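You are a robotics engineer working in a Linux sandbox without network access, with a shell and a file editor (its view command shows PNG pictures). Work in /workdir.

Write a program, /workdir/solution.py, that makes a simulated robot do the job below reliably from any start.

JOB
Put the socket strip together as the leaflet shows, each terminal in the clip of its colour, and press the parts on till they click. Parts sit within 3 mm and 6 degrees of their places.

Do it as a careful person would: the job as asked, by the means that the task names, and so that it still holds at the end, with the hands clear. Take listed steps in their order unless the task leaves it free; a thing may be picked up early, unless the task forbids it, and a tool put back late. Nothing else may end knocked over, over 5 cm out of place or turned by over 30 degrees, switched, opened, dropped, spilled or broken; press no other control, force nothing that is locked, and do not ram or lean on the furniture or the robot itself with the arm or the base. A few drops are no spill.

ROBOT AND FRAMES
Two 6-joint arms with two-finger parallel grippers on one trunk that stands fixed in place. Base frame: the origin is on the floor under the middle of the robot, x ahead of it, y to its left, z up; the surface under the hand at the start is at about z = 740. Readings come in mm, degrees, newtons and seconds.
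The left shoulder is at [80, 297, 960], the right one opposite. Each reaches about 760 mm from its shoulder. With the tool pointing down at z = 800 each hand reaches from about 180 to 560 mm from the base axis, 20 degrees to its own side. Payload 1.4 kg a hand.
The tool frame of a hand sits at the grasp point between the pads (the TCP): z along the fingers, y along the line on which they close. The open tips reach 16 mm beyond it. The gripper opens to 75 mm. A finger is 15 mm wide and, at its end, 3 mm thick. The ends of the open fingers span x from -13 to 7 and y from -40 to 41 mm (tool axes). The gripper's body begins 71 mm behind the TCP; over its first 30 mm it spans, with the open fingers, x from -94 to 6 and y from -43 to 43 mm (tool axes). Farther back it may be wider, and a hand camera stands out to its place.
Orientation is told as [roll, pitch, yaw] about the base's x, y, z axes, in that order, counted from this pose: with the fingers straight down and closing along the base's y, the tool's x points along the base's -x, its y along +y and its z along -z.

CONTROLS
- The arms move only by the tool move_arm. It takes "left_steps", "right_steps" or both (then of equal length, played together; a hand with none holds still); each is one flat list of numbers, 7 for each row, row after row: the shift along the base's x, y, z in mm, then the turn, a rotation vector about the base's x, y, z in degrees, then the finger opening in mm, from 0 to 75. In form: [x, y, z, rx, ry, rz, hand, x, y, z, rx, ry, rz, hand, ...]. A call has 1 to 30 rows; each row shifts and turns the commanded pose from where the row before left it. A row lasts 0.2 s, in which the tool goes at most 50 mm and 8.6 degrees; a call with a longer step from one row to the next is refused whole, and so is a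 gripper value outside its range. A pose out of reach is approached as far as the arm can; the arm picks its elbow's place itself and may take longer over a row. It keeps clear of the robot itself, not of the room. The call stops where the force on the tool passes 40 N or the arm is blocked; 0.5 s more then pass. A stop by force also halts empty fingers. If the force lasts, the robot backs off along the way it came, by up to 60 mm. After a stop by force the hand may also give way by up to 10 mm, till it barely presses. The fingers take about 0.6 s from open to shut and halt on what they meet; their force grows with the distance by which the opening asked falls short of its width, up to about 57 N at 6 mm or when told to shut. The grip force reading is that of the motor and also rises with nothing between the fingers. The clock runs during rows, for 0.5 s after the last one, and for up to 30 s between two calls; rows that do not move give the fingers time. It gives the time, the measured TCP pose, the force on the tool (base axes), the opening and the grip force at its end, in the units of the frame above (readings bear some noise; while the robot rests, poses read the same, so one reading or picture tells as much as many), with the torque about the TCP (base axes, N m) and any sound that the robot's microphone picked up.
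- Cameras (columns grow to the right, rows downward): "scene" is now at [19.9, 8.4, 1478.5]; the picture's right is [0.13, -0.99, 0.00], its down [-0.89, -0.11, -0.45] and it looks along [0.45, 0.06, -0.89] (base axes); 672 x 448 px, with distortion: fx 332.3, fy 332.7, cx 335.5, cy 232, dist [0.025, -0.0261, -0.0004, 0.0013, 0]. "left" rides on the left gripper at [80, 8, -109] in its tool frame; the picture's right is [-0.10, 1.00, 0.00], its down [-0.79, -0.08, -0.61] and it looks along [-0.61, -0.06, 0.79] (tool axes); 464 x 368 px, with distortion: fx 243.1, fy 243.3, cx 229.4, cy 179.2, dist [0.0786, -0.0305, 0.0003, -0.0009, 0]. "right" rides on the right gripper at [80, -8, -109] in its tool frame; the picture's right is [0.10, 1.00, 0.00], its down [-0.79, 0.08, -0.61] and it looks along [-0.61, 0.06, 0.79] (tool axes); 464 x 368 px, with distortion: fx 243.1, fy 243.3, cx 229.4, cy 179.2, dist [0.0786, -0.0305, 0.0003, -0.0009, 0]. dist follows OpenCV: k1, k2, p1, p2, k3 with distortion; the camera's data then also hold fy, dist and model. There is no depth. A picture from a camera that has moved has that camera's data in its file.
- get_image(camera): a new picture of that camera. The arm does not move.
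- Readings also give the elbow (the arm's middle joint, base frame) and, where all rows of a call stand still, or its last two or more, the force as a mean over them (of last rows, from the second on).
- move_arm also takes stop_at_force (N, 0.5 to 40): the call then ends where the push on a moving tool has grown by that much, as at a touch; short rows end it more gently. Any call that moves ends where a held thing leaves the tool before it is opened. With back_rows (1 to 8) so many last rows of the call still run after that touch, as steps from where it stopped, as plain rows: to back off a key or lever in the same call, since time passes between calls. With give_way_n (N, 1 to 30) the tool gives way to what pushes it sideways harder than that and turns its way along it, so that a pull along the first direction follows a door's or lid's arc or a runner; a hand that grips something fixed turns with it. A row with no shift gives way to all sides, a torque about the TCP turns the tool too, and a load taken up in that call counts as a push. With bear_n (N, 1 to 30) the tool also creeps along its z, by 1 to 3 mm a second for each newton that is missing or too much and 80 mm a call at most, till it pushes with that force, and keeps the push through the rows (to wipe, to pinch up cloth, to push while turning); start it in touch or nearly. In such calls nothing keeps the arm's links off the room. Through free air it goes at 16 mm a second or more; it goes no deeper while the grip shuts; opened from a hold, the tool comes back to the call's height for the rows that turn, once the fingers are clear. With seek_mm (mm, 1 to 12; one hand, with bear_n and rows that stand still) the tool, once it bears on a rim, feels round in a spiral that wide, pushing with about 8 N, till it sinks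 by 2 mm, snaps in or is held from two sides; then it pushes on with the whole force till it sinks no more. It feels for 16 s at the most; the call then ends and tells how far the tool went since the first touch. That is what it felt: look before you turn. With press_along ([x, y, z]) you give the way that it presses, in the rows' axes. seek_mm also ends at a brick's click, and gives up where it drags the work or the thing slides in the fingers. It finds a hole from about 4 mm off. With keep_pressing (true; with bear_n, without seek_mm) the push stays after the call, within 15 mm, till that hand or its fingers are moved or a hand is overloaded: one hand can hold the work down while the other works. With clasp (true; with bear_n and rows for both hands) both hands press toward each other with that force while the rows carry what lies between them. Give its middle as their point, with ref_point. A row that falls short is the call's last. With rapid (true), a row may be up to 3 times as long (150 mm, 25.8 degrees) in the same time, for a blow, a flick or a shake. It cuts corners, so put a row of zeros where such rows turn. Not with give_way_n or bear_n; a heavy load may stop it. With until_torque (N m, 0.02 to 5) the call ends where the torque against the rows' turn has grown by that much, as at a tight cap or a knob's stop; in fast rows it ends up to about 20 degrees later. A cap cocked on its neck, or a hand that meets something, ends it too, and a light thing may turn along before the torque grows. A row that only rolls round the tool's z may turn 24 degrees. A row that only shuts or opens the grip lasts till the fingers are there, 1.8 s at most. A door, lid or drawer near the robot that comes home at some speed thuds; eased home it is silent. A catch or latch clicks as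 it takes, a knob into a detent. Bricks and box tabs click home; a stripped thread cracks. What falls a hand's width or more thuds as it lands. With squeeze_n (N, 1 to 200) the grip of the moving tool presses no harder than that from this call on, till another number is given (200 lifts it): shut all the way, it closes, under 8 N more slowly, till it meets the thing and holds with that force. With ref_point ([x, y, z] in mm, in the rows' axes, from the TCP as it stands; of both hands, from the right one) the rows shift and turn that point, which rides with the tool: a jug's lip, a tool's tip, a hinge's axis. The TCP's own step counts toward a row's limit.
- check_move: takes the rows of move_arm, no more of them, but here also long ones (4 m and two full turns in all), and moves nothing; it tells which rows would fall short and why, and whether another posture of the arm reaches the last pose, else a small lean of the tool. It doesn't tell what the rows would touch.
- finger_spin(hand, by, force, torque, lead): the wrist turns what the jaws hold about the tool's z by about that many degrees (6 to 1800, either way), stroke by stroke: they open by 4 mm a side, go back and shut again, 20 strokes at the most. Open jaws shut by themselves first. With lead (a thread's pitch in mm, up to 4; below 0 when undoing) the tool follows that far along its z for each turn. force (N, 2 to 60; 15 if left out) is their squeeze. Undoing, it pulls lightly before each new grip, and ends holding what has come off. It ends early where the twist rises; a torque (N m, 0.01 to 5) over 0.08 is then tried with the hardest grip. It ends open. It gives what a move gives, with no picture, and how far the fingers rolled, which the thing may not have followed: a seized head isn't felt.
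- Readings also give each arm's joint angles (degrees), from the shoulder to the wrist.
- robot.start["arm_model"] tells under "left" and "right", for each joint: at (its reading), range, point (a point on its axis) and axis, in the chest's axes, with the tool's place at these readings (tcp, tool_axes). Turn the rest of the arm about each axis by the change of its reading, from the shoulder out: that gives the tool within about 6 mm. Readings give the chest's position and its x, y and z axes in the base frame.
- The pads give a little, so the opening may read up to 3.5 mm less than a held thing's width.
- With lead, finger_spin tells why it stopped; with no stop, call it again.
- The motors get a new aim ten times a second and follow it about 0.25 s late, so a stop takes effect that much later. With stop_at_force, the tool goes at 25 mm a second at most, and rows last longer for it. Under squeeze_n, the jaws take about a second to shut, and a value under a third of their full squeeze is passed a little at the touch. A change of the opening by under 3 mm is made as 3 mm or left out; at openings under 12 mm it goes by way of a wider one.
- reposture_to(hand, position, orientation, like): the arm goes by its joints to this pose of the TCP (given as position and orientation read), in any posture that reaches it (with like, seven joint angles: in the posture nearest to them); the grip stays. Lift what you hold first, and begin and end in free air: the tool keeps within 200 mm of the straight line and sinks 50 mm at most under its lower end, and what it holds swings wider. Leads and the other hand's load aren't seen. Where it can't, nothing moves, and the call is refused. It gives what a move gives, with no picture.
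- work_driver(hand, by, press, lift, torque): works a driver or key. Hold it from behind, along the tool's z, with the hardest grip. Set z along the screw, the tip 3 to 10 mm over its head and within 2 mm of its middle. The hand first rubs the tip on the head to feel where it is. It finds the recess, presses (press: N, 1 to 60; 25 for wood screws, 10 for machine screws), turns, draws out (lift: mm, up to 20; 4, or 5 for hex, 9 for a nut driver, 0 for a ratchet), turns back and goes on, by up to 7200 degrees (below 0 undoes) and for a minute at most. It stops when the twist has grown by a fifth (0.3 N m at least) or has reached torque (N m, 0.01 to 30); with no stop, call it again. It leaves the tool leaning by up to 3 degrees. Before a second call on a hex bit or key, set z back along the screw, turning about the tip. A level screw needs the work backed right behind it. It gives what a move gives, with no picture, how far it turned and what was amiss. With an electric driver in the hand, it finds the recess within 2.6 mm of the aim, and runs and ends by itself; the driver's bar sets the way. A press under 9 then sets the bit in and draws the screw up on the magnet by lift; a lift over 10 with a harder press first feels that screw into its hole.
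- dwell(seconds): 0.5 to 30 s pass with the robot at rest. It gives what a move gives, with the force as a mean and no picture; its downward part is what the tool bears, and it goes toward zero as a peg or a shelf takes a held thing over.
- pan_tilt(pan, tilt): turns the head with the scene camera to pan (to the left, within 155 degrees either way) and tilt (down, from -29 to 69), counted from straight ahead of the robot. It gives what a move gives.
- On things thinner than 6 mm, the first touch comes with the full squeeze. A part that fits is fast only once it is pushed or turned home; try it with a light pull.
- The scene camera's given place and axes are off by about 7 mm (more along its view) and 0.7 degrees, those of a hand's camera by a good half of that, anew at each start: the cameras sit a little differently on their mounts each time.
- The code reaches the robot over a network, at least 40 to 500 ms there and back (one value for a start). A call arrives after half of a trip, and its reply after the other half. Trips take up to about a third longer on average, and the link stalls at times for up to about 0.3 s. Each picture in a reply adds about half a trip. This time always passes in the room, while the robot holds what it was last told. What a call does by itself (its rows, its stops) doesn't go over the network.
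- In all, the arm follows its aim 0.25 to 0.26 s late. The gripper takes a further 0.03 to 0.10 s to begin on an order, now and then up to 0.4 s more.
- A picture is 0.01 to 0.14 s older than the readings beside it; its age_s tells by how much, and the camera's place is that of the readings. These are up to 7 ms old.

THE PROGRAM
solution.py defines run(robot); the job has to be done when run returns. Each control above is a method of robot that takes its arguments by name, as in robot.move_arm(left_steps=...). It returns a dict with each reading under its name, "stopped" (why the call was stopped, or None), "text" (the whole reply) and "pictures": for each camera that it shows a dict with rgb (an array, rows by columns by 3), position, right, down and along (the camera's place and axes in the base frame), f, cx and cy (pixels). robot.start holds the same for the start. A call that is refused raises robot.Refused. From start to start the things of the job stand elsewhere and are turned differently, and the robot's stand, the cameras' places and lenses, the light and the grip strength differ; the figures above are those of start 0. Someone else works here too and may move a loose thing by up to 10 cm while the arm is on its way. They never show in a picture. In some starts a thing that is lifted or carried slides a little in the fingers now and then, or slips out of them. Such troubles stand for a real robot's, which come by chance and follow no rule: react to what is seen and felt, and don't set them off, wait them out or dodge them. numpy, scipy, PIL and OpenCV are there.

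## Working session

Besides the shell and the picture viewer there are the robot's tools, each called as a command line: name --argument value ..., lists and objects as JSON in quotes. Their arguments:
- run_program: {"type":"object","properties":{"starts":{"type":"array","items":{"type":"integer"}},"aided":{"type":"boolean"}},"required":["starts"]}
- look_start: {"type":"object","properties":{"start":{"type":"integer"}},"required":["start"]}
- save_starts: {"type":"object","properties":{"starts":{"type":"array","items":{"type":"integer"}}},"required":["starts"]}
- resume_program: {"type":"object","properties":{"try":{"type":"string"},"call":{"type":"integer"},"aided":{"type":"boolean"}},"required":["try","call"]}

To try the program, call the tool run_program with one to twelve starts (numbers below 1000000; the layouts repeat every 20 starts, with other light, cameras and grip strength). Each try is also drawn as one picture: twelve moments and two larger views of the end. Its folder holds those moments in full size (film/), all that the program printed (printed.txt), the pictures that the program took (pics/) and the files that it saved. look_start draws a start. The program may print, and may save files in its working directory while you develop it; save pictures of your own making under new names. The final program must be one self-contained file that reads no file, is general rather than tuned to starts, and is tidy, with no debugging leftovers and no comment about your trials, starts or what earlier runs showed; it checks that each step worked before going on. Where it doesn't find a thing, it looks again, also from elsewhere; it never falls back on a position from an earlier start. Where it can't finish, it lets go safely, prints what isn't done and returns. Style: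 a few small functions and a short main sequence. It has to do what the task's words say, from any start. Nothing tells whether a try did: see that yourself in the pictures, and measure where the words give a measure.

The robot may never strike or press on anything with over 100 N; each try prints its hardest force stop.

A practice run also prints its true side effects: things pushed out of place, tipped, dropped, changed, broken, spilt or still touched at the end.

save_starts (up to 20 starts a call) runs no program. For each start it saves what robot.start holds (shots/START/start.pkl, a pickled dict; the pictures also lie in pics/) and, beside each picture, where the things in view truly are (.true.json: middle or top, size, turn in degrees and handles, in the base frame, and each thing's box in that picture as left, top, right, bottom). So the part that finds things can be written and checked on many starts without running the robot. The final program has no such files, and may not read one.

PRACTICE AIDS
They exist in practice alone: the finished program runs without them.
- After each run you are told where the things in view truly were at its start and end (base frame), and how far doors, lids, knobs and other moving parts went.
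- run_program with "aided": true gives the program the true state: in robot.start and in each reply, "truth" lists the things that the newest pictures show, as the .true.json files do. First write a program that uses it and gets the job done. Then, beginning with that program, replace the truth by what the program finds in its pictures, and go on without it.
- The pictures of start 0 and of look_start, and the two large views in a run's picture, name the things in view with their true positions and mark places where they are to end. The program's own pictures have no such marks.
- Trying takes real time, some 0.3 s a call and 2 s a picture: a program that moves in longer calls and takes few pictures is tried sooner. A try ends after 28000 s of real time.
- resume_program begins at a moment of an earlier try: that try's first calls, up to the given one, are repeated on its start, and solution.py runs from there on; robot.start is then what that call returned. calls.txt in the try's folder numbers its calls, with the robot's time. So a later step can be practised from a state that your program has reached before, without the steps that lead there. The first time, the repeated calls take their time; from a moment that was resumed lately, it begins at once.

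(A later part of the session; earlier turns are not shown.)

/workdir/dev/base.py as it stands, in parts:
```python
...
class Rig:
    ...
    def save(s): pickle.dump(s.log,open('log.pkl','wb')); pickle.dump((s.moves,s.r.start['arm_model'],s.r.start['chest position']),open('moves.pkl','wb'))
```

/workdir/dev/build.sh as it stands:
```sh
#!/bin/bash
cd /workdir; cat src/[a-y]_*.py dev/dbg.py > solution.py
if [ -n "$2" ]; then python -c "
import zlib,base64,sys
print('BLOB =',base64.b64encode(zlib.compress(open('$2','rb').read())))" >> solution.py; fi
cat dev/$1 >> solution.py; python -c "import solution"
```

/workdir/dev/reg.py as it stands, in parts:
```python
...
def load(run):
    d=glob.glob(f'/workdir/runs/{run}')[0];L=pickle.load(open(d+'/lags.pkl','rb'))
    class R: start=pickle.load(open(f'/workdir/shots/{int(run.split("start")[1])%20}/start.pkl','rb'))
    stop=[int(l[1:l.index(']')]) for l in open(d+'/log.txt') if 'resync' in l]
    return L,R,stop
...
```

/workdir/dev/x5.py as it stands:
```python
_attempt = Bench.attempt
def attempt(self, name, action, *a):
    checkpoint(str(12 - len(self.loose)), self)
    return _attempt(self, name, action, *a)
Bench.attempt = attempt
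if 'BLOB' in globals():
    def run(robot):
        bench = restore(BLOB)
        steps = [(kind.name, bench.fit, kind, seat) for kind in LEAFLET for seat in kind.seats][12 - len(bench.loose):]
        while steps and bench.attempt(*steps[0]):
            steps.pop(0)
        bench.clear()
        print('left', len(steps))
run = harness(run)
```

run_program --starts '[1000,1001,1002,1003,1004,1005,1006,1007,1008,1009]'

```text
start 1000: the program ran to its end; ended at 866 s after 458 calls; force stops 0; side effects: none; picture: runs/047_start1000/film.png
truly, at the start (base frame, mm): socket housing middle [400.0, 121.0, 759.0], turned -65.0 degrees; cable grommet middle [358.0, 449.0, 756.0], turned -80.0 degrees; cable grommet middle [374.0, 360.0, 756.0], turned -80.0 degrees; brown terminal middle [309.0, 323.0, 752.0], turned -80.0 degrees; green terminal middle [285.0, 461.0, 752.0], turned -80.0 degrees; blue terminal middle [297.0, 392.0, 752.0], turned -80.0 degrees; carrier frame middle [469.0, 423.0, 751.0], turned -80.0 degrees; socket module middle [376.0, -86.0, 759.0], turned -93.0 degrees; socket module middle [367.0, -245.0, 759.0], turned -93.0 degrees; switch module middle [371.0, -166.0, 757.0], turned -93.0 degrees; switch rocker middle [294.0, -121.0, 750.0], turned -93.0 degrees; switch rocker middle [289.0, -201.0, 750.0], turned -93.0 degrees; cover frame middle [466.0, -171.0, 750.0], turned -93.0 degrees; green module tray middle [391.0, -167.0, 746.0], turned -93.0 degrees; green terminal tray middle [395.0, 410.0, 746.0], turned -80.0 degrees; socket leaflet middle [680.0, 110.0, 873.0], turned -90.0 degrees
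truly, at the end (base frame, mm): socket housing middle [376.0, 61.0, 759.0], turned -95.0 degrees; carrier frame middle [376.0, 61.0, 779.0], turned -95.0 degrees; socket module middle [380.0, 115.0, 785.0], turned -95.0 degrees; socket module middle [372.0, 7.0, 785.0], turned -95.0 degrees; switch module middle [376.0, 61.0, 784.0], turned -95.0 degrees; switch rocker middle [377.0, 73.0, 797.0], turned -93.0 degrees; switch rocker middle [375.0, 49.0, 797.0], turned -96.0 degrees; cover frame middle [376.0, 61.0, 792.0], turned -94.0 degrees; green terminal tray middle [395.0, 410.0, 746.0], turned -80.0 degrees; spray rose middle [540.0, -505.0, 754.0], turned -90.0 degrees; swirl ring middle [540.0, -580.0, 754.0], turned -90.0 degrees; green module tray middle [392.0, -169.0, 746.0], turned -93.0 degrees; new cartridge middle [535.0, -660.0, 764.0], turned -90.0 degrees; white parts tray middle [600.0, -580.0, 746.0], turned -90.0 degrees
the socket strip is together

start 1001: the program ran to its end; ended at 890 s after 459 calls; force stops 0; side effects: none; picture: runs/047_start1001/film.png
truly, at the start (base frame, mm): socket housing middle [427.0, 192.0, 759.0], turned -81.0 degrees; cable grommet middle [402.0, 503.0, 756.0], turned -81.0 degrees; cable grommet middle [416.0, 414.0, 756.0], turned -81.0 degrees; brown terminal middle [351.0, 378.0, 752.0], turned -81.0 degrees; green terminal middle [329.0, 516.0, 752.0], turned -81.0 degrees; blue terminal middle [340.0, 447.0, 752.0], turned -81.0 degrees; carrier frame middle [513.0, 475.0, 751.0], turned -81.0 degrees; socket module middle [414.0, -25.0, 759.0], turned -84.0 degrees; socket module middle [432.0, -184.0, 759.0], turned -84.0 degrees; switch module middle [423.0,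 -105.0, 757.0], turned -84.0 degrees; switch rocker middle [339.0, -74.0, 750.0], turned -84.0 degrees; switch rocker middle [348.0, -153.0, 750.0], turned -84.0 degrees; cover frame middle [517.0, -94.0, 750.0], turned -84.0 degrees; green module tray middle [443.0, -102.0, 746.0], turned -84.0 degrees; green terminal tray middle [439.0, 463.0, 746.0], turned -81.0 degrees
truly, at the end (base frame, mm): socket housing middle [357.0, 119.0, 759.0], turned -88.0 degrees; cable grommet middle [360.0, 25.0, 766.0], turned -89.0 degrees; carrier frame middle [357.0, 119.0, 779.0], turned -88.0 degrees; socket module middle [355.0, 173.0, 785.0], turned -88.0 degrees; socket module middle [358.0, 65.0, 785.0], turned -89.0 degrees; switch module middle [357.0, 119.0, 784.0], turned -89.0 degrees; switch rocker middle [356.0, 131.0, 797.0], turned -89.0 degrees; switch rocker middle [357.0, 107.0, 797.0], turned -89.0 degrees; cover frame middle [357.0, 119.0, 792.0], turned -89.0 degrees; green terminal tray middle [439.0, 463.0, 746.0], turned -81.0 degrees; spray rose middle [590.0, -455.0, 754.0], turned -90.0 degrees; swirl ring middle [590.0, -530.0, 754.0], turned -90.0 degrees; new cartridge middle [585.0, -610.0, 764.0], turned -90.0 degrees
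the socket strip is together

start 1002: the program ran to its end; ended at 689 s after 416 calls; force stops 0; side effects: none; picture: runs/047_start1002/film.png
truly, at the start (base frame, mm): socket housing middle [464.0, 19.0, 759.0], turned -86.0 degrees; cable grommet middle [459.0, 340.0, 756.0], turned -101.0 degrees; cable grommet middle [442.0, 252.0, 756.0], turned -101.0 degrees; brown terminal middle [368.0, 241.0, 752.0], turned -101.0 degrees; green terminal middle [396.0, 378.0, 752.0], turned -101.0 degrees; blue terminal middle [382.0, 309.0, 752.0], turned -101.0 degrees; carrier frame middle [556.0, 286.0, 751.0], turned 58.0 degrees; socket module middle [474.0, -188.0, 759.0], turned -93.0 degrees; socket module middle [466.0, -348.0, 759.0], turned -93.0 degrees; switch module middle [470.0, -268.0, 757.0], turned -93.0 degrees; switch rocker middle [392.0, -224.0, 750.0], turned -93.0 degrees; switch rocker middle [388.0, -304.0, 750.0], turned -93.0 degrees; cover frame middle [549.0, -263.0, 750.0], turned 92.0 degrees; green module tray middle [490.0, -269.0, 746.0], turned -93.0 degrees; green terminal tray middle [480.0, 290.0, 746.0], turned -101.0 degrees
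truly, at the end (base frame, mm): socket housing middle [386.0, -10.0, 759.0], turned -90.0 degrees; cable grommet middle [387.0, -104.0, 766.0], turned -90.0 degrees; brown terminal middle [386.0, 40.0, 753.0], turned -89.0 degrees; green terminal middle [386.0, -10.0, 753.0], turned 90.0 degrees; blue terminal middle [386.0, -60.0, 753.0], turned -91.0 degrees; carrier frame middle [386.0, -10.0, 779.0], turned -90.0 degrees; socket module middle [386.0, 44.0, 785.0], turned -89.0 degrees; socket module middle [386.0, -64.0, 785.0], turned -91.0 degrees; switch module middle [386.0, -10.0, 784.0], turned -90.0 degrees; switch rocker middle [386.0, 2.0, 797.0], turned -90.0 degrees; switch rocker middle [386.0, -22.0, 797.0], turned -92.0 degrees; cover frame middle [386.0, -10.0, 792.0], turned 90.0 degrees; green terminal tray middle [480.0, 290.0, 746.0], turned -101.0 degrees; green module tray middle [490.0, -269.0, 746.0], turned -93.0 degrees
the socket strip is together

start 1003: the program ran to its end; ended at 882 s after 524 calls; force stops 0; side effects: none; picture: runs/047_start1003/film.png
truly, at the start (base frame, mm): socket housing middle [503.0, 50.0, 759.0], turned -59.0 degrees; cable grommet middle [478.0, 371.0, 756.0], turned -88.0 degrees; cable grommet middle [482.0, 281.0, 756.0], turned -88.0 degrees; brown terminal middle [413.0, 253.0, 752.0], turned -88.0 degrees; green terminal middle [407.0, 393.0, 752.0], turned -88.0 degrees; blue terminal middle [410.0, 323.0, 752.0], turned -88.0 degrees; carrier frame middle [585.0, 330.0, 751.0], turned -88.0 degrees; socket module middle [478.0, -165.0, 759.0], turned -99.0 degrees; socket module middle [453.0, -323.0, 759.0], turned -99.0 degrees; switch module middle [465.0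, -244.0, 757.0], turned -99.0 degrees; switch rocker middle [393.0, -192.0, 750.0], turned -99.0 degrees; switch rocker middle [380.0, -271.0, 750.0], turned -99.0 degrees; cover frame middle [559.0, -259.0, 750.0], turned -99.0 degrees; green module tray middle [485.0, -247.0, 746.0], turned -99.0 degrees; green terminal tray middle [510.0, 327.0, 746.0], turned -88.0 degrees
truly, at the end (base frame, mm): socket housing middle [401.0, 37.0, 759.0], turned -86.0 degrees; cable grommet middle [407.0, -56.0, 766.0], turned -86.0 degrees; brown terminal middle [398.0, 86.0, 753.0], turned -86.0 degrees; green terminal middle [401.0, 37.0, 753.0], turned -87.0 degrees; blue terminal middle [404.0, -13.0, 753.0], turned -88.0 degrees; carrier frame middle [401.0, 37.0, 779.0], turned -86.0 degrees; socket module middle [404.0, -17.0, 785.0], turned -87.0 degrees; socket module middle [397.0, 90.0, 785.0], turned -86.0 degrees; switch module middle [401.0, 37.0, 784.0], turned -86.0 degrees; switch rocker middle [400.0, 49.0, 797.0], turned -87.0 degrees; switch rocker middle [402.0, 25.0, 797.0], turned -88.0 degrees; cover frame middle [401.0, 37.0, 792.0], turned -87.0 degrees; green terminal tray middle [510.0, 327.0, 746.0], turned -88.0 degrees; green module tray middle [485.0, -247.0, 746.0], turned -99.0 degrees; spray rose middle [640.0, -555.0, 754.0], turned -90.0 degrees
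green terminal: the green terminal is not where it was
the socket strip is together

start 1004: the program ran to its end; ended at 962 s after 451 calls; force stops 0; side effects: none; picture: runs/047_start1004/film.png
truly, at the start (base frame, mm): socket housing middle [459.0, 174.0, 759.0], turned -64.0 degrees; cable grommet middle [441.0, 511.0, 756.0], turned -84.0 degrees; cable grommet middle [449.0, 422.0, 756.0], turned -84.0 degrees; brown terminal middle [382.0, 390.0, 752.0], turned -84.0 degrees; green terminal middle [368.0, 529.0, 752.0], turned -84.0 degrees; blue terminal middle [375.0, 460.0, 752.0], turned -84.0 degrees; carrier frame middle [549.0, 477.0, 751.0], turned -84.0 degrees; socket module middle [456.0, -52.0, 759.0], turned -90.0 degrees; socket module middle [455.0, -212.0, 759.0], turned -90.0 degrees; switch module middle [455.0, -132.0, 757.0], turned -90.0 degrees; switch rocker middle [375.0, -92.0, 750.0], turned -90.0 degrees; switch rocker middle [375.0, -172.0, 750.0], turned -90.0 degrees; cover frame middle [550.0, -133.0, 750.0], turned -90.0 degrees; green terminal tray middle [475.0, 469.0, 746.0], turned -84.0 degrees; green module tray middle [475.0, -132.0, 746.0], turned -90.0 degrees; spray rose middle [640.0, -455.0, 754.0], turned -90.0 degrees
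truly, at the end (base frame, mm): socket housing middle [387.0, 94.0, 759.0], turned -89.0 degrees; cable grommet middle [388.0, 0.0, 766.0], turned -89.0 degrees; brown terminal middle [387.0, 144.0, 753.0], turned -89.0 degrees; green terminal middle [387.0, 94.0, 753.0], turned 90.0 degrees; blue terminal middle [388.0, 44.0, 753.0], turned -91.0 degrees; carrier frame middle [387.0, 94.0, 779.0], turned 91.0 degrees; socket module middle [388.0, 40.0, 785.0], turned -90.0 degrees; socket module middle [386.0, 148.0, 785.0], turned -90.0 degrees; switch module middle [387.0, 94.0, 784.0], turned -90.0 degrees; switch rocker middle [387.0, 82.0, 797.0], turned -91.0 degrees; switch rocker middle [387.0, 106.0, 797.0], turned -90.0 degrees; cover frame middle [387.0, 94.0, 792.0], turned -90.0 degrees; green terminal tray middle [475.0, 469.0, 746.0], turned -84.0 degrees; spray rose middle [640.0, -455.0, 754.0], turned -90.0 degrees; swirl ring middle [640.0, -530.0, 754.0], turned -90.0 degrees
housing: it slipped out of the fingers
the socket strip is together

start 1005: the program ran to its end; ended at 831 s after 423 calls; force stops 0; side effects: none; picture: runs/047_start1005/film.png
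truly, at the start (base frame, mm): socket housing middle [431.0, -7.0, 759.0], turned -76.0 degrees; cable grommet middle [417.0, 375.0, 756.0], turned -89.0 degrees; cable grommet middle [419.0, 285.0, 756.0], turned -89.0 degrees; brown terminal middle [350.0, 259.0, 752.0], turned -89.0 degrees; green terminal middle [346.0, 399.0, 752.0], turned -89.0 degrees; blue terminal middle [348.0, 329.0, 752.0], turned -89.0 degrees; carrier frame middle [523.0, 333.0, 751.0], turned -89.0 degrees; socket module middle [394.0, -215.0, 759.0], turned -76.0 degrees; socket module middle [433.0, -371.0, 759.0], turned -76.0 degrees; switch module middle [413.0, -293.0, 757.0], turned -76.0 degrees; switch rocker middle [326.0, -274.0, 750.0], turned -76.0 degrees; switch rocker middle [345.0, -351.0, 750.0], turned -76.0 degrees; cover frame middle [505.0, -270.0, 750.0], turned -76.0 degrees; green terminal tray middle [448.0, 331.0, 746.0], turned -89.0 degrees; green module tray middle [432.0, -288.0, 746.0], turned -76.0 degrees; socket leaflet middle [724.0, 83.0, 873.0], turned -90.0 degrees
truly, at the end (base frame, mm): socket housing middle [352.0, -15.0, 759.0], turned -88.0 degrees; cable grommet middle [356.0, -108.0, 766.0], turned -88.0 degrees; brown terminal middle [349.0, 35.0, 753.0], turned -87.0 degrees; green terminal middle [352.0, -15.0, 753.0], turned -88.0 degrees; blue terminal middle [354.0, -65.0, 753.0], turned -89.0 degrees; carrier frame middle [352.0, -15.0, 779.0], turned -88.0 degrees; socket module middle [349.0, 39.0, 785.0], turned -87.0 degrees; socket module middle [354.0, -69.0, 785.0], turned 93.0 degrees; switch module middle [352.0, -15.0, 784.0], turned -87.0 degrees; switch rocker middle [351.0, -3.0, 797.0], turned -88.0 degrees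; switch rocker middle [352.0, -27.0, 797.0], turned 92.0 degrees; cover frame middle [352.0, -15.0, 792.0], turned -88.0 degrees; green terminal tray middle [448.0, 331.0, 746.0], turned -89.0 degrees; green module tray middle [432.0, -288.0, 746.0], turned -76.0 degrees; spray rose middle [590.0, -605.0, 754.0], turned -90.0 degrees
the socket strip is together

start 1006: the program ran to its end; ended at 882 s after 526 calls; force stops 1, the hardest at 40 N; side effects: none; picture: runs/047_start1006/film.png
truly, at the start (base frame, mm): socket housing middle [475.0, -51.0, 759.0], turned -76.0 degrees; cable grommet middle [476.0, 291.0, 756.0], turned -94.0 degrees; cable grommet middle [470.0, 201.0, 756.0], turned -94.0 degrees; brown terminal middle [398.0, 181.0, 752.0], turned -94.0 degrees; green terminal middle [408.0, 321.0, 752.0], turned -94.0 degrees; blue terminal middle [403.0, 251.0, 752.0], turned -94.0 degrees; carrier frame middle [578.0, 239.0, 751.0], turned -94.0 degrees; socket module middle [462.0, -248.0, 759.0], turned -84.0 degrees; socket module middle [479.0, -407.0, 759.0], turned -84.0 degrees; switch module middle [471.0, -327.0, 757.0], turned -84.0 degrees; switch rocker middle [387.0, -296.0, 750.0], turned -84.0 degrees; switch rocker middle [396.0, -376.0, 750.0], turned -84.0 degrees; cover frame middle [565.0, -317.0, 750.0], turned -84.0 degrees; green module tray middle [490.0, -325.0, 746.0], turned -84.0 degrees; green terminal tray middle [503.0, 244.0, 746.0], turned -94.0 degrees
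truly, at the end (base frame, mm): socket housing middle [426.0, -19.0, 759.0], turned -88.0 degrees; cable grommet middle [430.0, -113.0, 766.0], turned -88.0 degrees; brown terminal middle [424.0, 31.0, 753.0], turned -87.0 degrees; green terminal middle [426.0, -19.0, 753.0], turned -89.0 degrees; blue terminal middle [428.0, -69.0, 753.0], turned -89.0 degrees; carrier frame middle [426.0, -19.0, 779.0], turned -88.0 degrees; socket module middle [424.0, 35.0, 785.0], turned -87.0 degrees; socket module middle [428.0, -73.0, 785.0], turned 91.0 degrees; switch module middle [426.0, -19.0, 784.0], turned -88.0 degrees; switch rocker middle [426.0, -7.0, 797.0], turned -88.0 degrees; switch rocker middle [426.0, -31.0, 797.0], turned -88.0 degrees; cover frame middle [426.0, -19.0, 792.0], turned -88.0 degrees; green module tray middle [490.0, -325.0, 746.0], turned -84.0 degrees; green terminal tray middle [503.0, 244.0, 746.0], turned -94.0 degrees
the socket strip is together

start 1007: the program ran to its end; ended at 833 s after 440 calls; force stops 0; side effects: none; picture: runs/047_start1007/film.png
truly, at the start (base frame, mm): socket housing middle [437.0, 85.0, 759.0], turned -95.0 degrees; cable grommet middle [371.0, 409.0, 756.0], turned -85.0 degrees; cable grommet middle [379.0, 320.0, 756.0], turned -85.0 degrees; brown terminal middle [311.0, 289.0, 752.0], turned -85.0 degrees; green terminal middle [299.0, 428.0, 752.0], turned -85.0 degrees; blue terminal middle [305.0, 358.0, 752.0], turned -85.0 degrees; carrier frame middle [513.0, 360.0, 751.0], turned -83.0 degrees; socket module middle [369.0, -134.0, 759.0], turned -83.0 degrees; socket module middle [390.0, -293.0, 759.0], turned -83.0 degrees; switch module middle [379.0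, -213.0, 757.0], turned -83.0 degrees; switch rocker middle [295.0, -184.0, 750.0], turned -83.0 degrees; switch rocker middle [305.0, -263.0, 750.0], turned -83.0 degrees; cover frame middle [474.0, -201.0, 750.0], turned -83.0 degrees; green module tray middle [399.0, -211.0, 746.0], turned -83.0 degrees; green terminal tray middle [405.0, 367.0, 746.0], turned -85.0 degrees; socket leaflet middle [680.0, 60.0, 873.0], turned -90.0 degrees
truly, at the end (base frame, mm): socket housing middle [373.0, 28.0, 759.0], turned -88.0 degrees; cable grommet middle [376.0, -66.0, 766.0], turned -88.0 degrees; brown terminal middle [372.0, 78.0, 753.0], turned -88.0 degrees; green terminal middle [373.0, 28.0, 753.0], turned -89.0 degrees; blue terminal middle [374.0, -22.0, 753.0], turned -89.0 degrees; carrier frame middle [373.0, 28.0, 779.0], turned -88.0 degrees; socket module middle [375.0, -26.0, 785.0], turned -89.0 degrees; socket module middle [371.0, 82.0, 785.0], turned -87.0 degrees; switch module middle [373.0, 28.0, 784.0], turned -88.0 degrees; switch rocker middle [373.0, 40.0, 797.0], turned -89.0 degrees; switch rocker middle [373.0, 16.0, 797.0], turned -90.0 degrees; cover frame middle [373.0, 28.0, 792.0], turned -88.0 degrees; green terminal tray middle [405.0, 367.0, 746.0], turned -85.0 degrees; spray rose middle [540.0, -555.0, 754.0], turned -90.0 degrees; green module tray middle [399.0, -211.0, 746.0], turned -83.0 degrees; swirl ring middle [540.0, -630.0, 754.0], turned -90.0 degrees
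the socket strip is together

start 1008: the program ran to its end; ended at 909 s after 447 calls; force stops 0; side effects: none; picture: runs/047_start1008/film.png
truly, at the start (base frame, mm): socket housing middle [462.0, 78.0, 759.0], turned -112.0 degrees; cable grommet middle [448.0, 433.0, 756.0], turned -91.0 degrees; cable grommet middle [447.0, 343.0, 756.0], turned -91.0 degrees; brown terminal middle [377.0, 319.0, 752.0], turned -91.0 degrees; green terminal middle [379.0, 459.0, 752.0], turned -91.0 degrees; blue terminal middle [378.0, 389.0, 752.0], turned -91.0 degrees; carrier frame middle [553.0, 386.0, 751.0], turned -91.0 degrees; socket module middle [453.0, -119.0, 759.0], turned -88.0 degrees; socket module middle [458.0, -279.0, 759.0], turned -88.0 degrees; switch module middle [455.0, -199.0, 757.0], turned -88.0 degrees; switch rocker middle [374.0, -161.0, 750.0], turned -88.0 degrees; switch rocker middle [377.0, -241.0, 750.0], turned -88.0 degrees; cover frame middle [550.0, -196.0, 750.0], turned -88.0 degrees; green module tray middle [475.0, -198.0, 746.0], turned -88.0 degrees; green terminal tray middle [478.0, 387.0, 746.0], turned -91.0 degrees
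truly, at the end (base frame, mm): socket housing middle [390.0, 35.0, 759.0], turned -87.0 degrees; cable grommet middle [395.0, -59.0, 766.0], turned -87.0 degrees; brown terminal middle [388.0, 84.0, 753.0], turned -87.0 degrees; green terminal middle [390.0, 35.0, 753.0], turned 92.0 degrees; blue terminal middle [393.0, -15.0, 753.0], turned -88.0 degrees; carrier frame middle [390.0, 35.0, 779.0], turned -87.0 degrees; socket module middle [393.0, -19.0, 785.0], turned -87.0 degrees; socket module middle [387.0, 88.0, 785.0], turned -86.0 degrees; switch module middle [390.0, 35.0, 784.0], turned -87.0 degrees; switch rocker middle [390.0, 46.0, 797.0], turned -87.0 degrees; switch rocker middle [391.0, 23.0, 797.0], turned -88.0 degrees; cover frame middle [390.0, 35.0, 792.0], turned -87.0 degrees; green terminal tray middle [478.0, 387.0, 746.0], turned -91.0 degrees; green module tray middle [475.0, -198.0, 746.0], turned -88.0 degrees
the socket strip is together

start 1009: the program ran to its end; ended at 769 s after 443 calls; force stops 0; side effects: none; picture: runs/047_start1009/film.png
truly, at the start (base frame, mm): socket housing middle [441.0, 126.0, 759.0], turned -91.0 degrees; cable grommet middle [324.0, 429.0, 756.0], turned -88.0 degrees; cable grommet middle [327.0, 339.0, 756.0], turned -88.0 degrees; brown terminal middle [259.0, 311.0, 752.0], turned -88.0 degrees; green terminal middle [253.0, 451.0, 752.0], turned -88.0 degrees; blue terminal middle [256.0, 381.0, 752.0], turned -88.0 degrees; carrier frame middle [452.0, 373.0, 751.0], turned -76.0 degrees; socket module middle [365.0, -67.0, 759.0], turned -92.0 degrees; socket module middle [358.0, -227.0, 759.0], turned -92.0 degrees; switch module middle [361.0, -147.0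, 757.0], turned -92.0 degrees; switch rocker middle [283.0, -104.0, 750.0], turned -92.0 degrees; switch rocker middle [280.0, -184.0, 750.0], turned -92.0 degrees; cover frame middle [456.0, -151.0, 750.0], turned -92.0 degrees; green module tray middle [381.0, -148.0, 746.0], turned -92.0 degrees; green terminal tray middle [356.0, 385.0, 746.0], turned -88.0 degrees; socket leaflet middle [674.0, 104.0, 873.0], turned -83.0 degrees
truly, at the end (base frame, mm): socket housing middle [367.0, 84.0, 759.0], turned -84.0 degrees; carrier frame middle [367.0, 84.0, 779.0], turned -84.0 degrees; socket module middle [361.0, 138.0, 785.0], turned -84.0 degrees; socket module middle [373.0, 30.0, 785.0], turned -84.0 degrees; switch module middle [367.0, 84.0, 784.0], turned -84.0 degrees; switch rocker middle [365.0, 96.0, 797.0], turned -83.0 degrees; switch rocker middle [368.0, 72.0, 797.0], turned -85.0 degrees; cover frame middle [367.0, 84.0, 792.0], turned -84.0 degrees; green terminal tray middle [356.0, 385.0, 746.0], turned -88.0 degrees; spray rose middle [540.0, -505.0, 754.0], turned -90.0 degrees; swirl ring middle [540.0, -580.0, 754.0], turned -90.0 degrees; new cartridge middle [535.0, -660.0, 764.0], turned -90.0 degrees; green module tray middle [381.0, -148.0, 746.0], turned -92.0 degrees; white parts tray middle [600.0, -580.0, 746.0], turned -90.0 degrees
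the socket strip is together
```

```bash
cd /workdir && ls runs/047_start1000 runs/047_start1000/film; ls runs/047_start1000/pics | head -8; ls runs/047_start1000/pics | wc -l; head -c 1200 runs/047_start1000/calls.txt; python -c "
from PIL import Image
print(Image.open('runs/047_start1000/film.png').size)"; grep -n -i "stop" runs/047_start1006/calls.txt | cut -c1-250 | head
```

```text
runs/047_start1000:
calls.txt
film
film.png
pics
printed.txt
solution.py

runs/047_start1000/film:
00_0s.png
01_46s.png
02_72s.png
03_106s.png
04_157s.png
05_221s.png
06_276s.png
07_383s.png
08_532s.png
09_696s.png
10_773s.png
11_866s.png
000_left.json
000_left.png
000_right.json
000_right.png
000_scene.json
000_scene.png
005_scene.json
005_scene.png
248
1 3.1 s move_arm
2 7.2 s move_arm
3 8.5 s pan_tilt
4 8.8 s get_image
5 22.6 s move_arm
6 22.9 s get_image
7 27.1 s move_arm
8 27.3 s get_image
9 32.1 s move_arm
10 32.3 s get_image
11 36.6 s move_arm
12 36.9 s get_image
13 39.7 s move_arm
14 39.9 s get_image
15 42.8 s move_arm
16 43.0 s get_image
17 45.5 s move_arm
18 45.8 s get_image
19 47.8 s move_arm
20 48.0 s get_image
21 50.4 s move_arm
22 52.6 s move_arm
23 54.8 s move_arm
24 57.0 s move_arm
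25 59.1 s move_arm
26 60.9 s move_arm
27 63.1 s move_arm
28 65.7 s move_arm
29 68.5 s move_arm
30 68.8 s get_image
31 72.2 s move_arm
32 72.4 s get_image
33 74.8 s move_arm
34 75.2 s get_image
35 77.4 s move_arm
36 79.6 s move_arm
37 82.2 s move_arm
38 82.6 s get_image
39 85.2 s move_arm
40 85.5 s get_image
41 88.1 s move_arm
42 89.8 s move_arm
43 92.2 s move_arm
44 94.6 s move_arm
45 98.3 s move_arm
46 100.1 s move_arm
47 100.3 s get_image
48 102.3 s move_arm
49 104.1 s move_arm
50 105.8 s move_arm
51 107.0 s move_arm
52 108.8 s move_arm
53 109.0 s get_image
54 111.2 s move_arm
55 113.4 s move_arm
56 115.4 s move_arm
57 115.6 s get_image
58 123.3 s move_arm
59 123.5 s get_image
60 126.8 s move_arm
61 127.1 s get_image
62 129.5 s move_arm(1280, 1000)
```

View /workdir/runs/047_start1000/film.png

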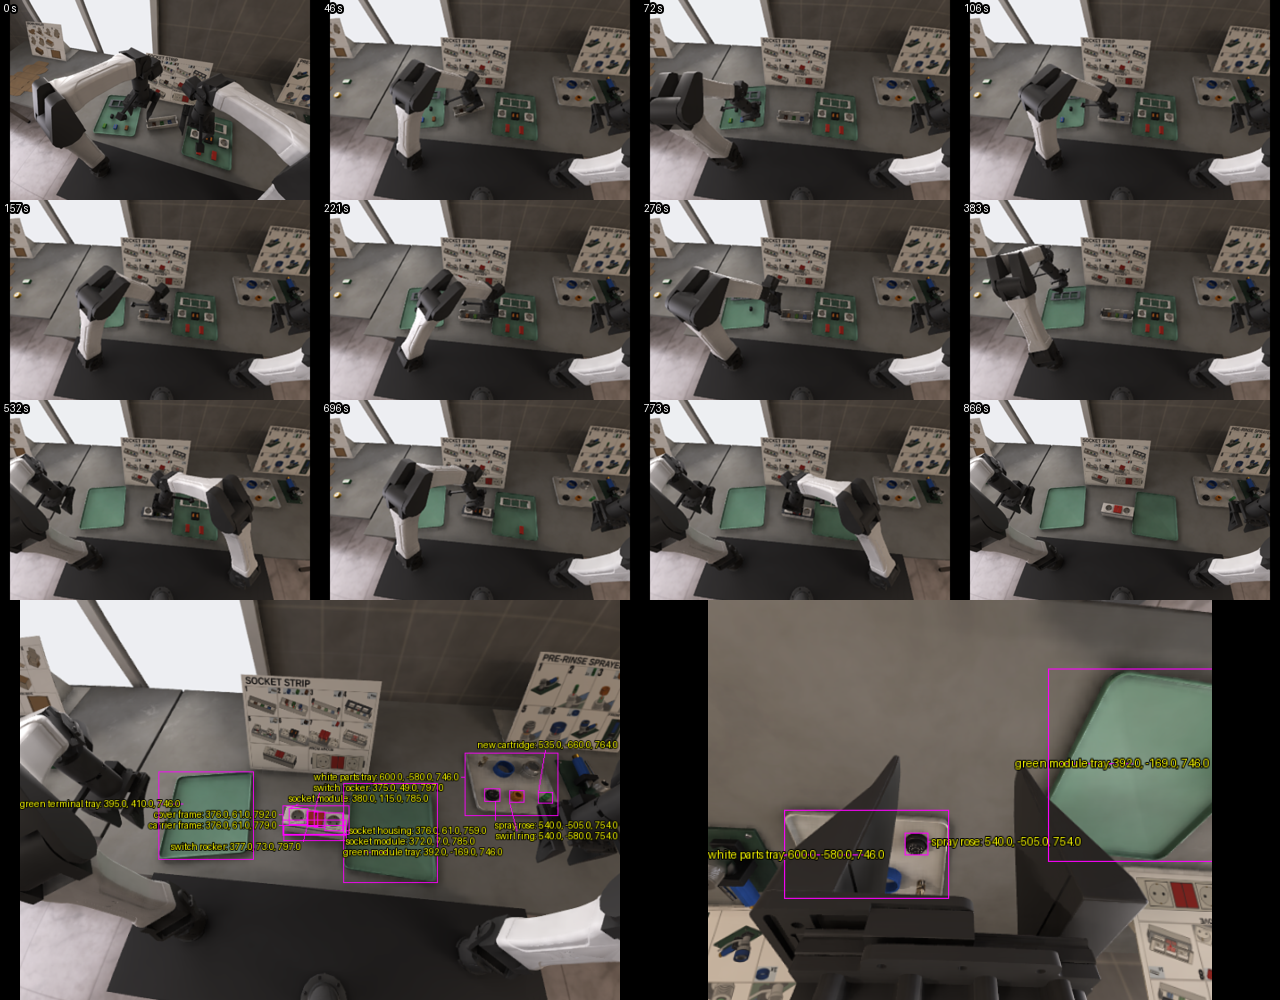

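```bash
cd /workdir && cat runs/047_start1000/pics/057_left.json; echo; cat > dev/vg.py <<'E'
# vg.py run_start... : the hand's pictures after each grommet was let go
import sys,glob,json,re,numpy as np,cv2
from PIL import Image
rows=[]
for r in sys.argv[1:]:
    d=glob.glob(f'/workdir/runs/{r}*')[0]
    C=[l.split() for l in open(d+'/calls.txt')];s=''.join('G' if c[3]=='get_image' else 'M' if c[3]=='move_arm' else 'P' for c in C)
    P={int(f.split('/')[-1][:3]):f for f in glob.glob(d+'/pics/*.png') if 'scene' not in f}
    cand=[]
    for n in sorted(P):
        if n<6: continue
        j=json.load(open(P[n][:-4]+'.json'));a=np.array(j['along']);p=np.array(j['position'])
        if s[n-5:n]=='GMMMG': cand.append((n,p,a))
    # a grommet is held with the camera looking across the strip (along the base's x), over the housing
    g=[(n,p,a) for n,p,a in cand if abs(a[1])<0.6*abs(a[0]) and -170<p[1]<290]
    ims=[]
    for n,p,a in g:
        im=np.array(Image.open(P[n]).convert('RGB'));ims.append((n,im))
    print(r,[(n,p.round().astype(int).tolist()) for n,p,a in g])
E
python dev/vg.py 047_start100{0,1,2,3,4,5,6,7,8,9}
```

```text
047_start1000 [(165, [234, 160, 913]), (194, [242, 157, 867])]
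047_start1001 []
047_start1002 [(183, [248, -97, 915]), (204, [254, -99, 936]), (250, [274, -6, 947])]
047_start1003 [(221, [272, -40, 906])]
047_start1004 [(204, [265, 15, 882])]
047_start1005 [(190, [226, 74, 869])]
047_start1006 [(208, [284, -83, 903])]
047_start1007 [(156, [247, 120, 915]), (189, [244, -61, 913])]
047_start1008 [(217, [268, -57, 892])]
047_start1009 [(154, [232, 225, 899]), (314, [243, 57, 951])]cat: runs/047_start1000/pics/057_left.json: No such file or directory
```

```bash
cd /workdir && ls runs/047_start1000/pics | grep png | tr '\n' ' '; python - <<'E'
C=[l.split() for l in open('/workdir/runs/047_start1000/calls.txt')]
print([int(c[0]) for c in C if c[3]=='get_image'])
E
```

```text
000_left.png 000_right.png 000_scene.png 005_scene.png 008_left.png 010_left.png 013_left.png 015_left.png 018_left.png 020_left.png 023_left.png 025_left.png 038_left.png 041_left.png 043_left.png 048_left.png 051_left.png 061_left.png 068_left.png 073_left.png 076_left.png 078_left.png 080_left.png 086_left.png 088_left.png 097_left.png 104_left.png 108_left.png 111_left.png 113_left.png 116_left.png 120_left.png 123_left.png 131_left.png 134_left.png 142_left.png 149_left.png 154_left.png 156_left.png 158_left.png 160_left.png 165_left.png 167_left.png 176_left.png 180_left.png 189_left.png 194_left.png 199_left.png 201_left.png 203_left.png 205_left.png 210_left.png 212_left.png 221_left.png 226_left.png 230_left.png 233_left.png 235_left.png 237_left.png 241_left.png 243_left.png 251_left.png 258_left.png 263_left.png 265_left.png 267_left.png 269_left.png 274_left.png 276_left.png 283_left.png 291_left.png 295_left.png 299_right.png 301_right.png 304_right.png 307_right.png 309_right.png 311_right.png 313_right.png 317_right.png 319_right.png 327_right.png 334_right.png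 339_right.png 341_right.png 343_right.png 345_right.png 349_right.png 351_right.png 359_right.png 364_right.png 376_right.png 380_left.png 382_left.png 384_left.png 386_left.png 390_left.png 392_left.png 400_left.png 403_left.png 410_left.png 414_left.png 421_left.png 424_left.png 431_left.png 438_left.png 442_left.png 446_right.png 448_right.png 450_right.png 452_right.png 457_right.png 459_right.png 466_right.png 472_right.png 476_right.png 478_right.png 480_right.png 483_right.png 487_right.png 489_right.png 496_right.png 503_right.png 508_right.png [4, 6, 8, 10, 12, 14, 16, 18, 20, 30, 32, 34, 38, 40, 47, 53, 57, 59, 61, 63, 67, 69, 76, 82, 86, 88, 90, 92, 96, 98, 105, 108, 115, 121, 125, 127, 129, 131, 135, 137, 145, 148, 156, 161, 165, 167, 169, 171, 175, 177, 185, 190, 194, 196, 198, 200, 204, 206, 213, 220, 224, 226, 228, 230, 234, 236, 243, 250, 254, 258, 260, 262, 265, 267, 269, 271, 275, 277, 284, 291, 295, 297, 299, 301, 305, 307, 314, 319, 330, 334, 336, 338, 340, 344, 346, 353, 356, 363, 366, 373, 376, 383, 389, 393, 397, 399, 401, 403, 407, 409, 416, 422, 426, 428, 430, 432, 436, 438, 445, 452, 456]
```

```bash
cd /workdir && cat > dev/vg.py <<'E'
# vg.py run_start... : the hand's pictures after each grommet was let go
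import sys,glob,json,re,numpy as np,cv2
from PIL import Image,ImageDraw
tiles=[]
for r in sys.argv[1:]:
    d=glob.glob(f'/workdir/runs/{r}*')[0]
    C=[l.split() for l in open(d+'/calls.txt')];s=''.join('G' if c[3]=='get_image' else 'M' if c[3]=='move_arm' else 'P' for c in C)
    F=[f for f in sorted(glob.glob(d+'/pics/*.png'),key=lambda f:int(f.split('/')[-1].split('_')[0])) if '/000_' not in f]
    N=[i+1 for i,c in enumerate(s) if c=='G'];assert len(N)==len(F),(len(N),len(F))
    g=[]
    for k,(n,f) in enumerate(zip(N,F)):
        if 'scene' in f or s[n-5:n]!='GMMMG': continue
        j=json.load(open(f[:-4]+'.json'));a=np.array(j['along']);p=np.array(j['position'])
        q=np.array(json.load(open(F[k-1][:-4]+'.json'))['position'])
        if abs(a[1])<0.8*abs(a[0]) and np.hypot(*(p-q)[:2])<25 and p[2]-q[2]>35: g.append((n,f,p))
    print(r,[(n,p.round().astype(int).tolist()) for n,f,p in g])
    for n,f,p in g:
        im=np.array(Image.open(f).convert('RGB')).astype(float)[110:275,0:464]
        im=np.clip(im*(110/np.median(im))**0.7,0,255).astype(np.uint8)
        im=Image.fromarray(im).resize((394,140));ImageDraw.Draw(im).text((2,2),f'{r[-4:]} {n}',fill=(255,255,0));tiles.append(np.array(im))
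while len(tiles)%4: tiles.append(tiles[0]*0)
Image.fromarray(np.vstack([np.hstack(tiles[i:i+4]) for i in range(0,len(tiles),4)])).save('/workdir/pics/m0.png')
E
python dev/vg.py 047_start100{0,1,2,3,4,5,6,7,8,9}
```

```text
047_start1000 [(165, [242, 158, 930]), (194, [236, -33, 934])]
047_start1001 [(181, [233, 215, 926]), (210, [230, 25, 931])]
047_start1002 [(142, [256, 87, 932]), (171, [254, -99, 936])]
047_start1003 [(152, [262, 109, 931]), (221, [264, -61, 934])]
047_start1004 [(149, [271, 201, 932]), (178, [268, 14, 935])]
047_start1005 [(161, [227, 74, 932]), (190, [230, -115, 935])]
047_start1006 [(153, [287, 90, 932]), (204, [279, -109, 925])]
047_start1007 [(146, [248, 124, 932]), (175, [249, -59, 932])]
047_start1008 [(150, [260, 139, 929]), (201, [267, -58, 933])]
047_start1009 [(144, [233, 194, 928]), (206, [251, -7, 930])]
```

View /workdir/pics/m0.png

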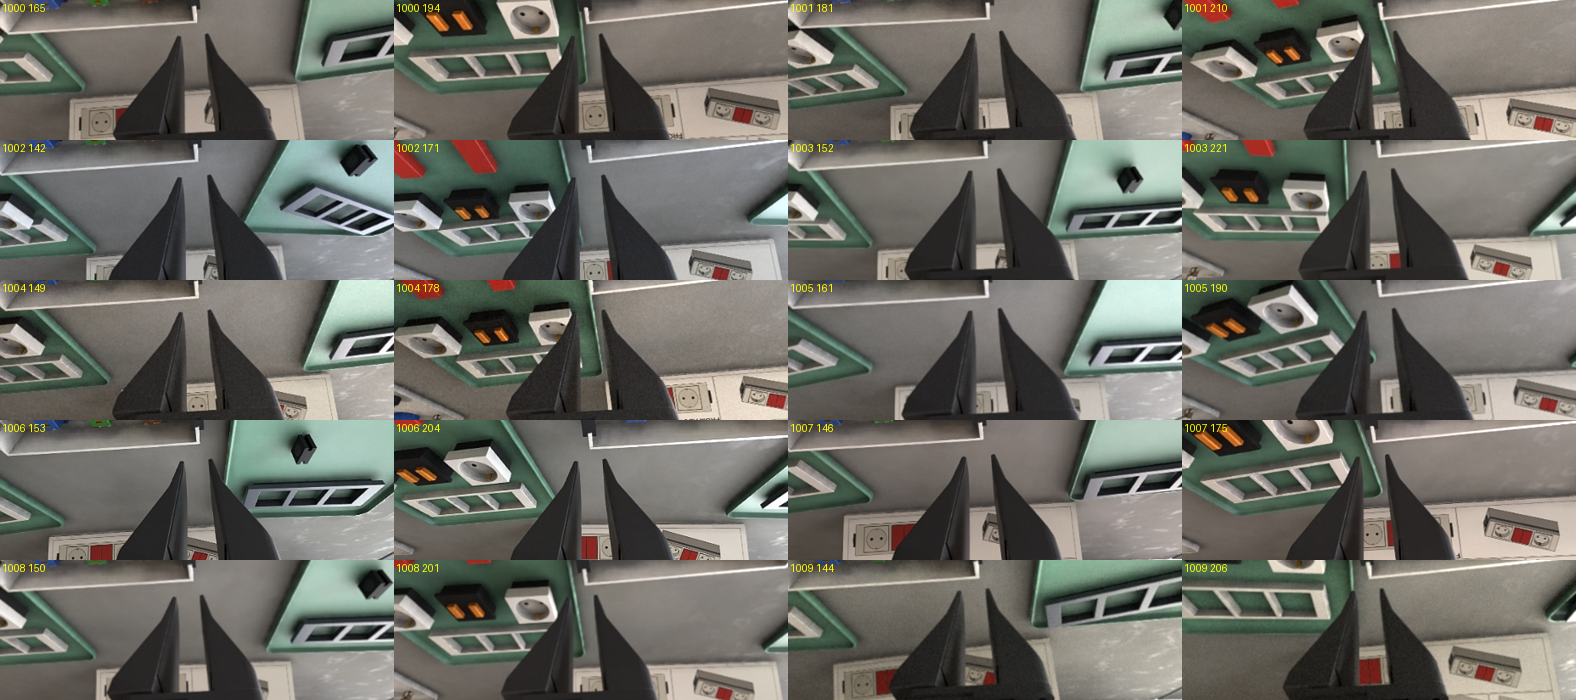

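```bash
cd /workdir && sed -i 's/\[110:275,0:464\]/[30:160,10:454]/; s/resize((394,140))/resize((394,115))/' dev/vg.py && python dev/vg.py 047_start100{0,1,2,3,4,5,6,7,8,9} >/dev/null
```

```text
(no output)
```

View /workdir/pics/m0.png

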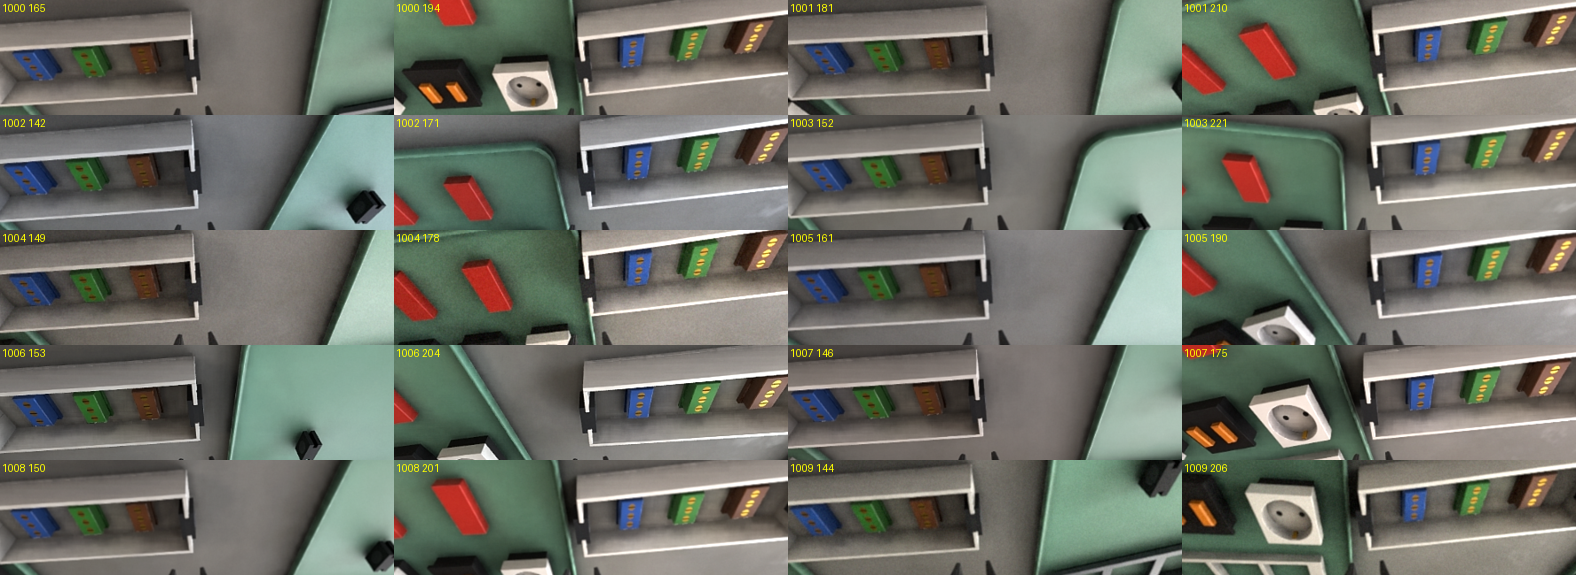

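```bash
cd /workdir && dev/build.sh x5.py
```

```text
(no output)
```

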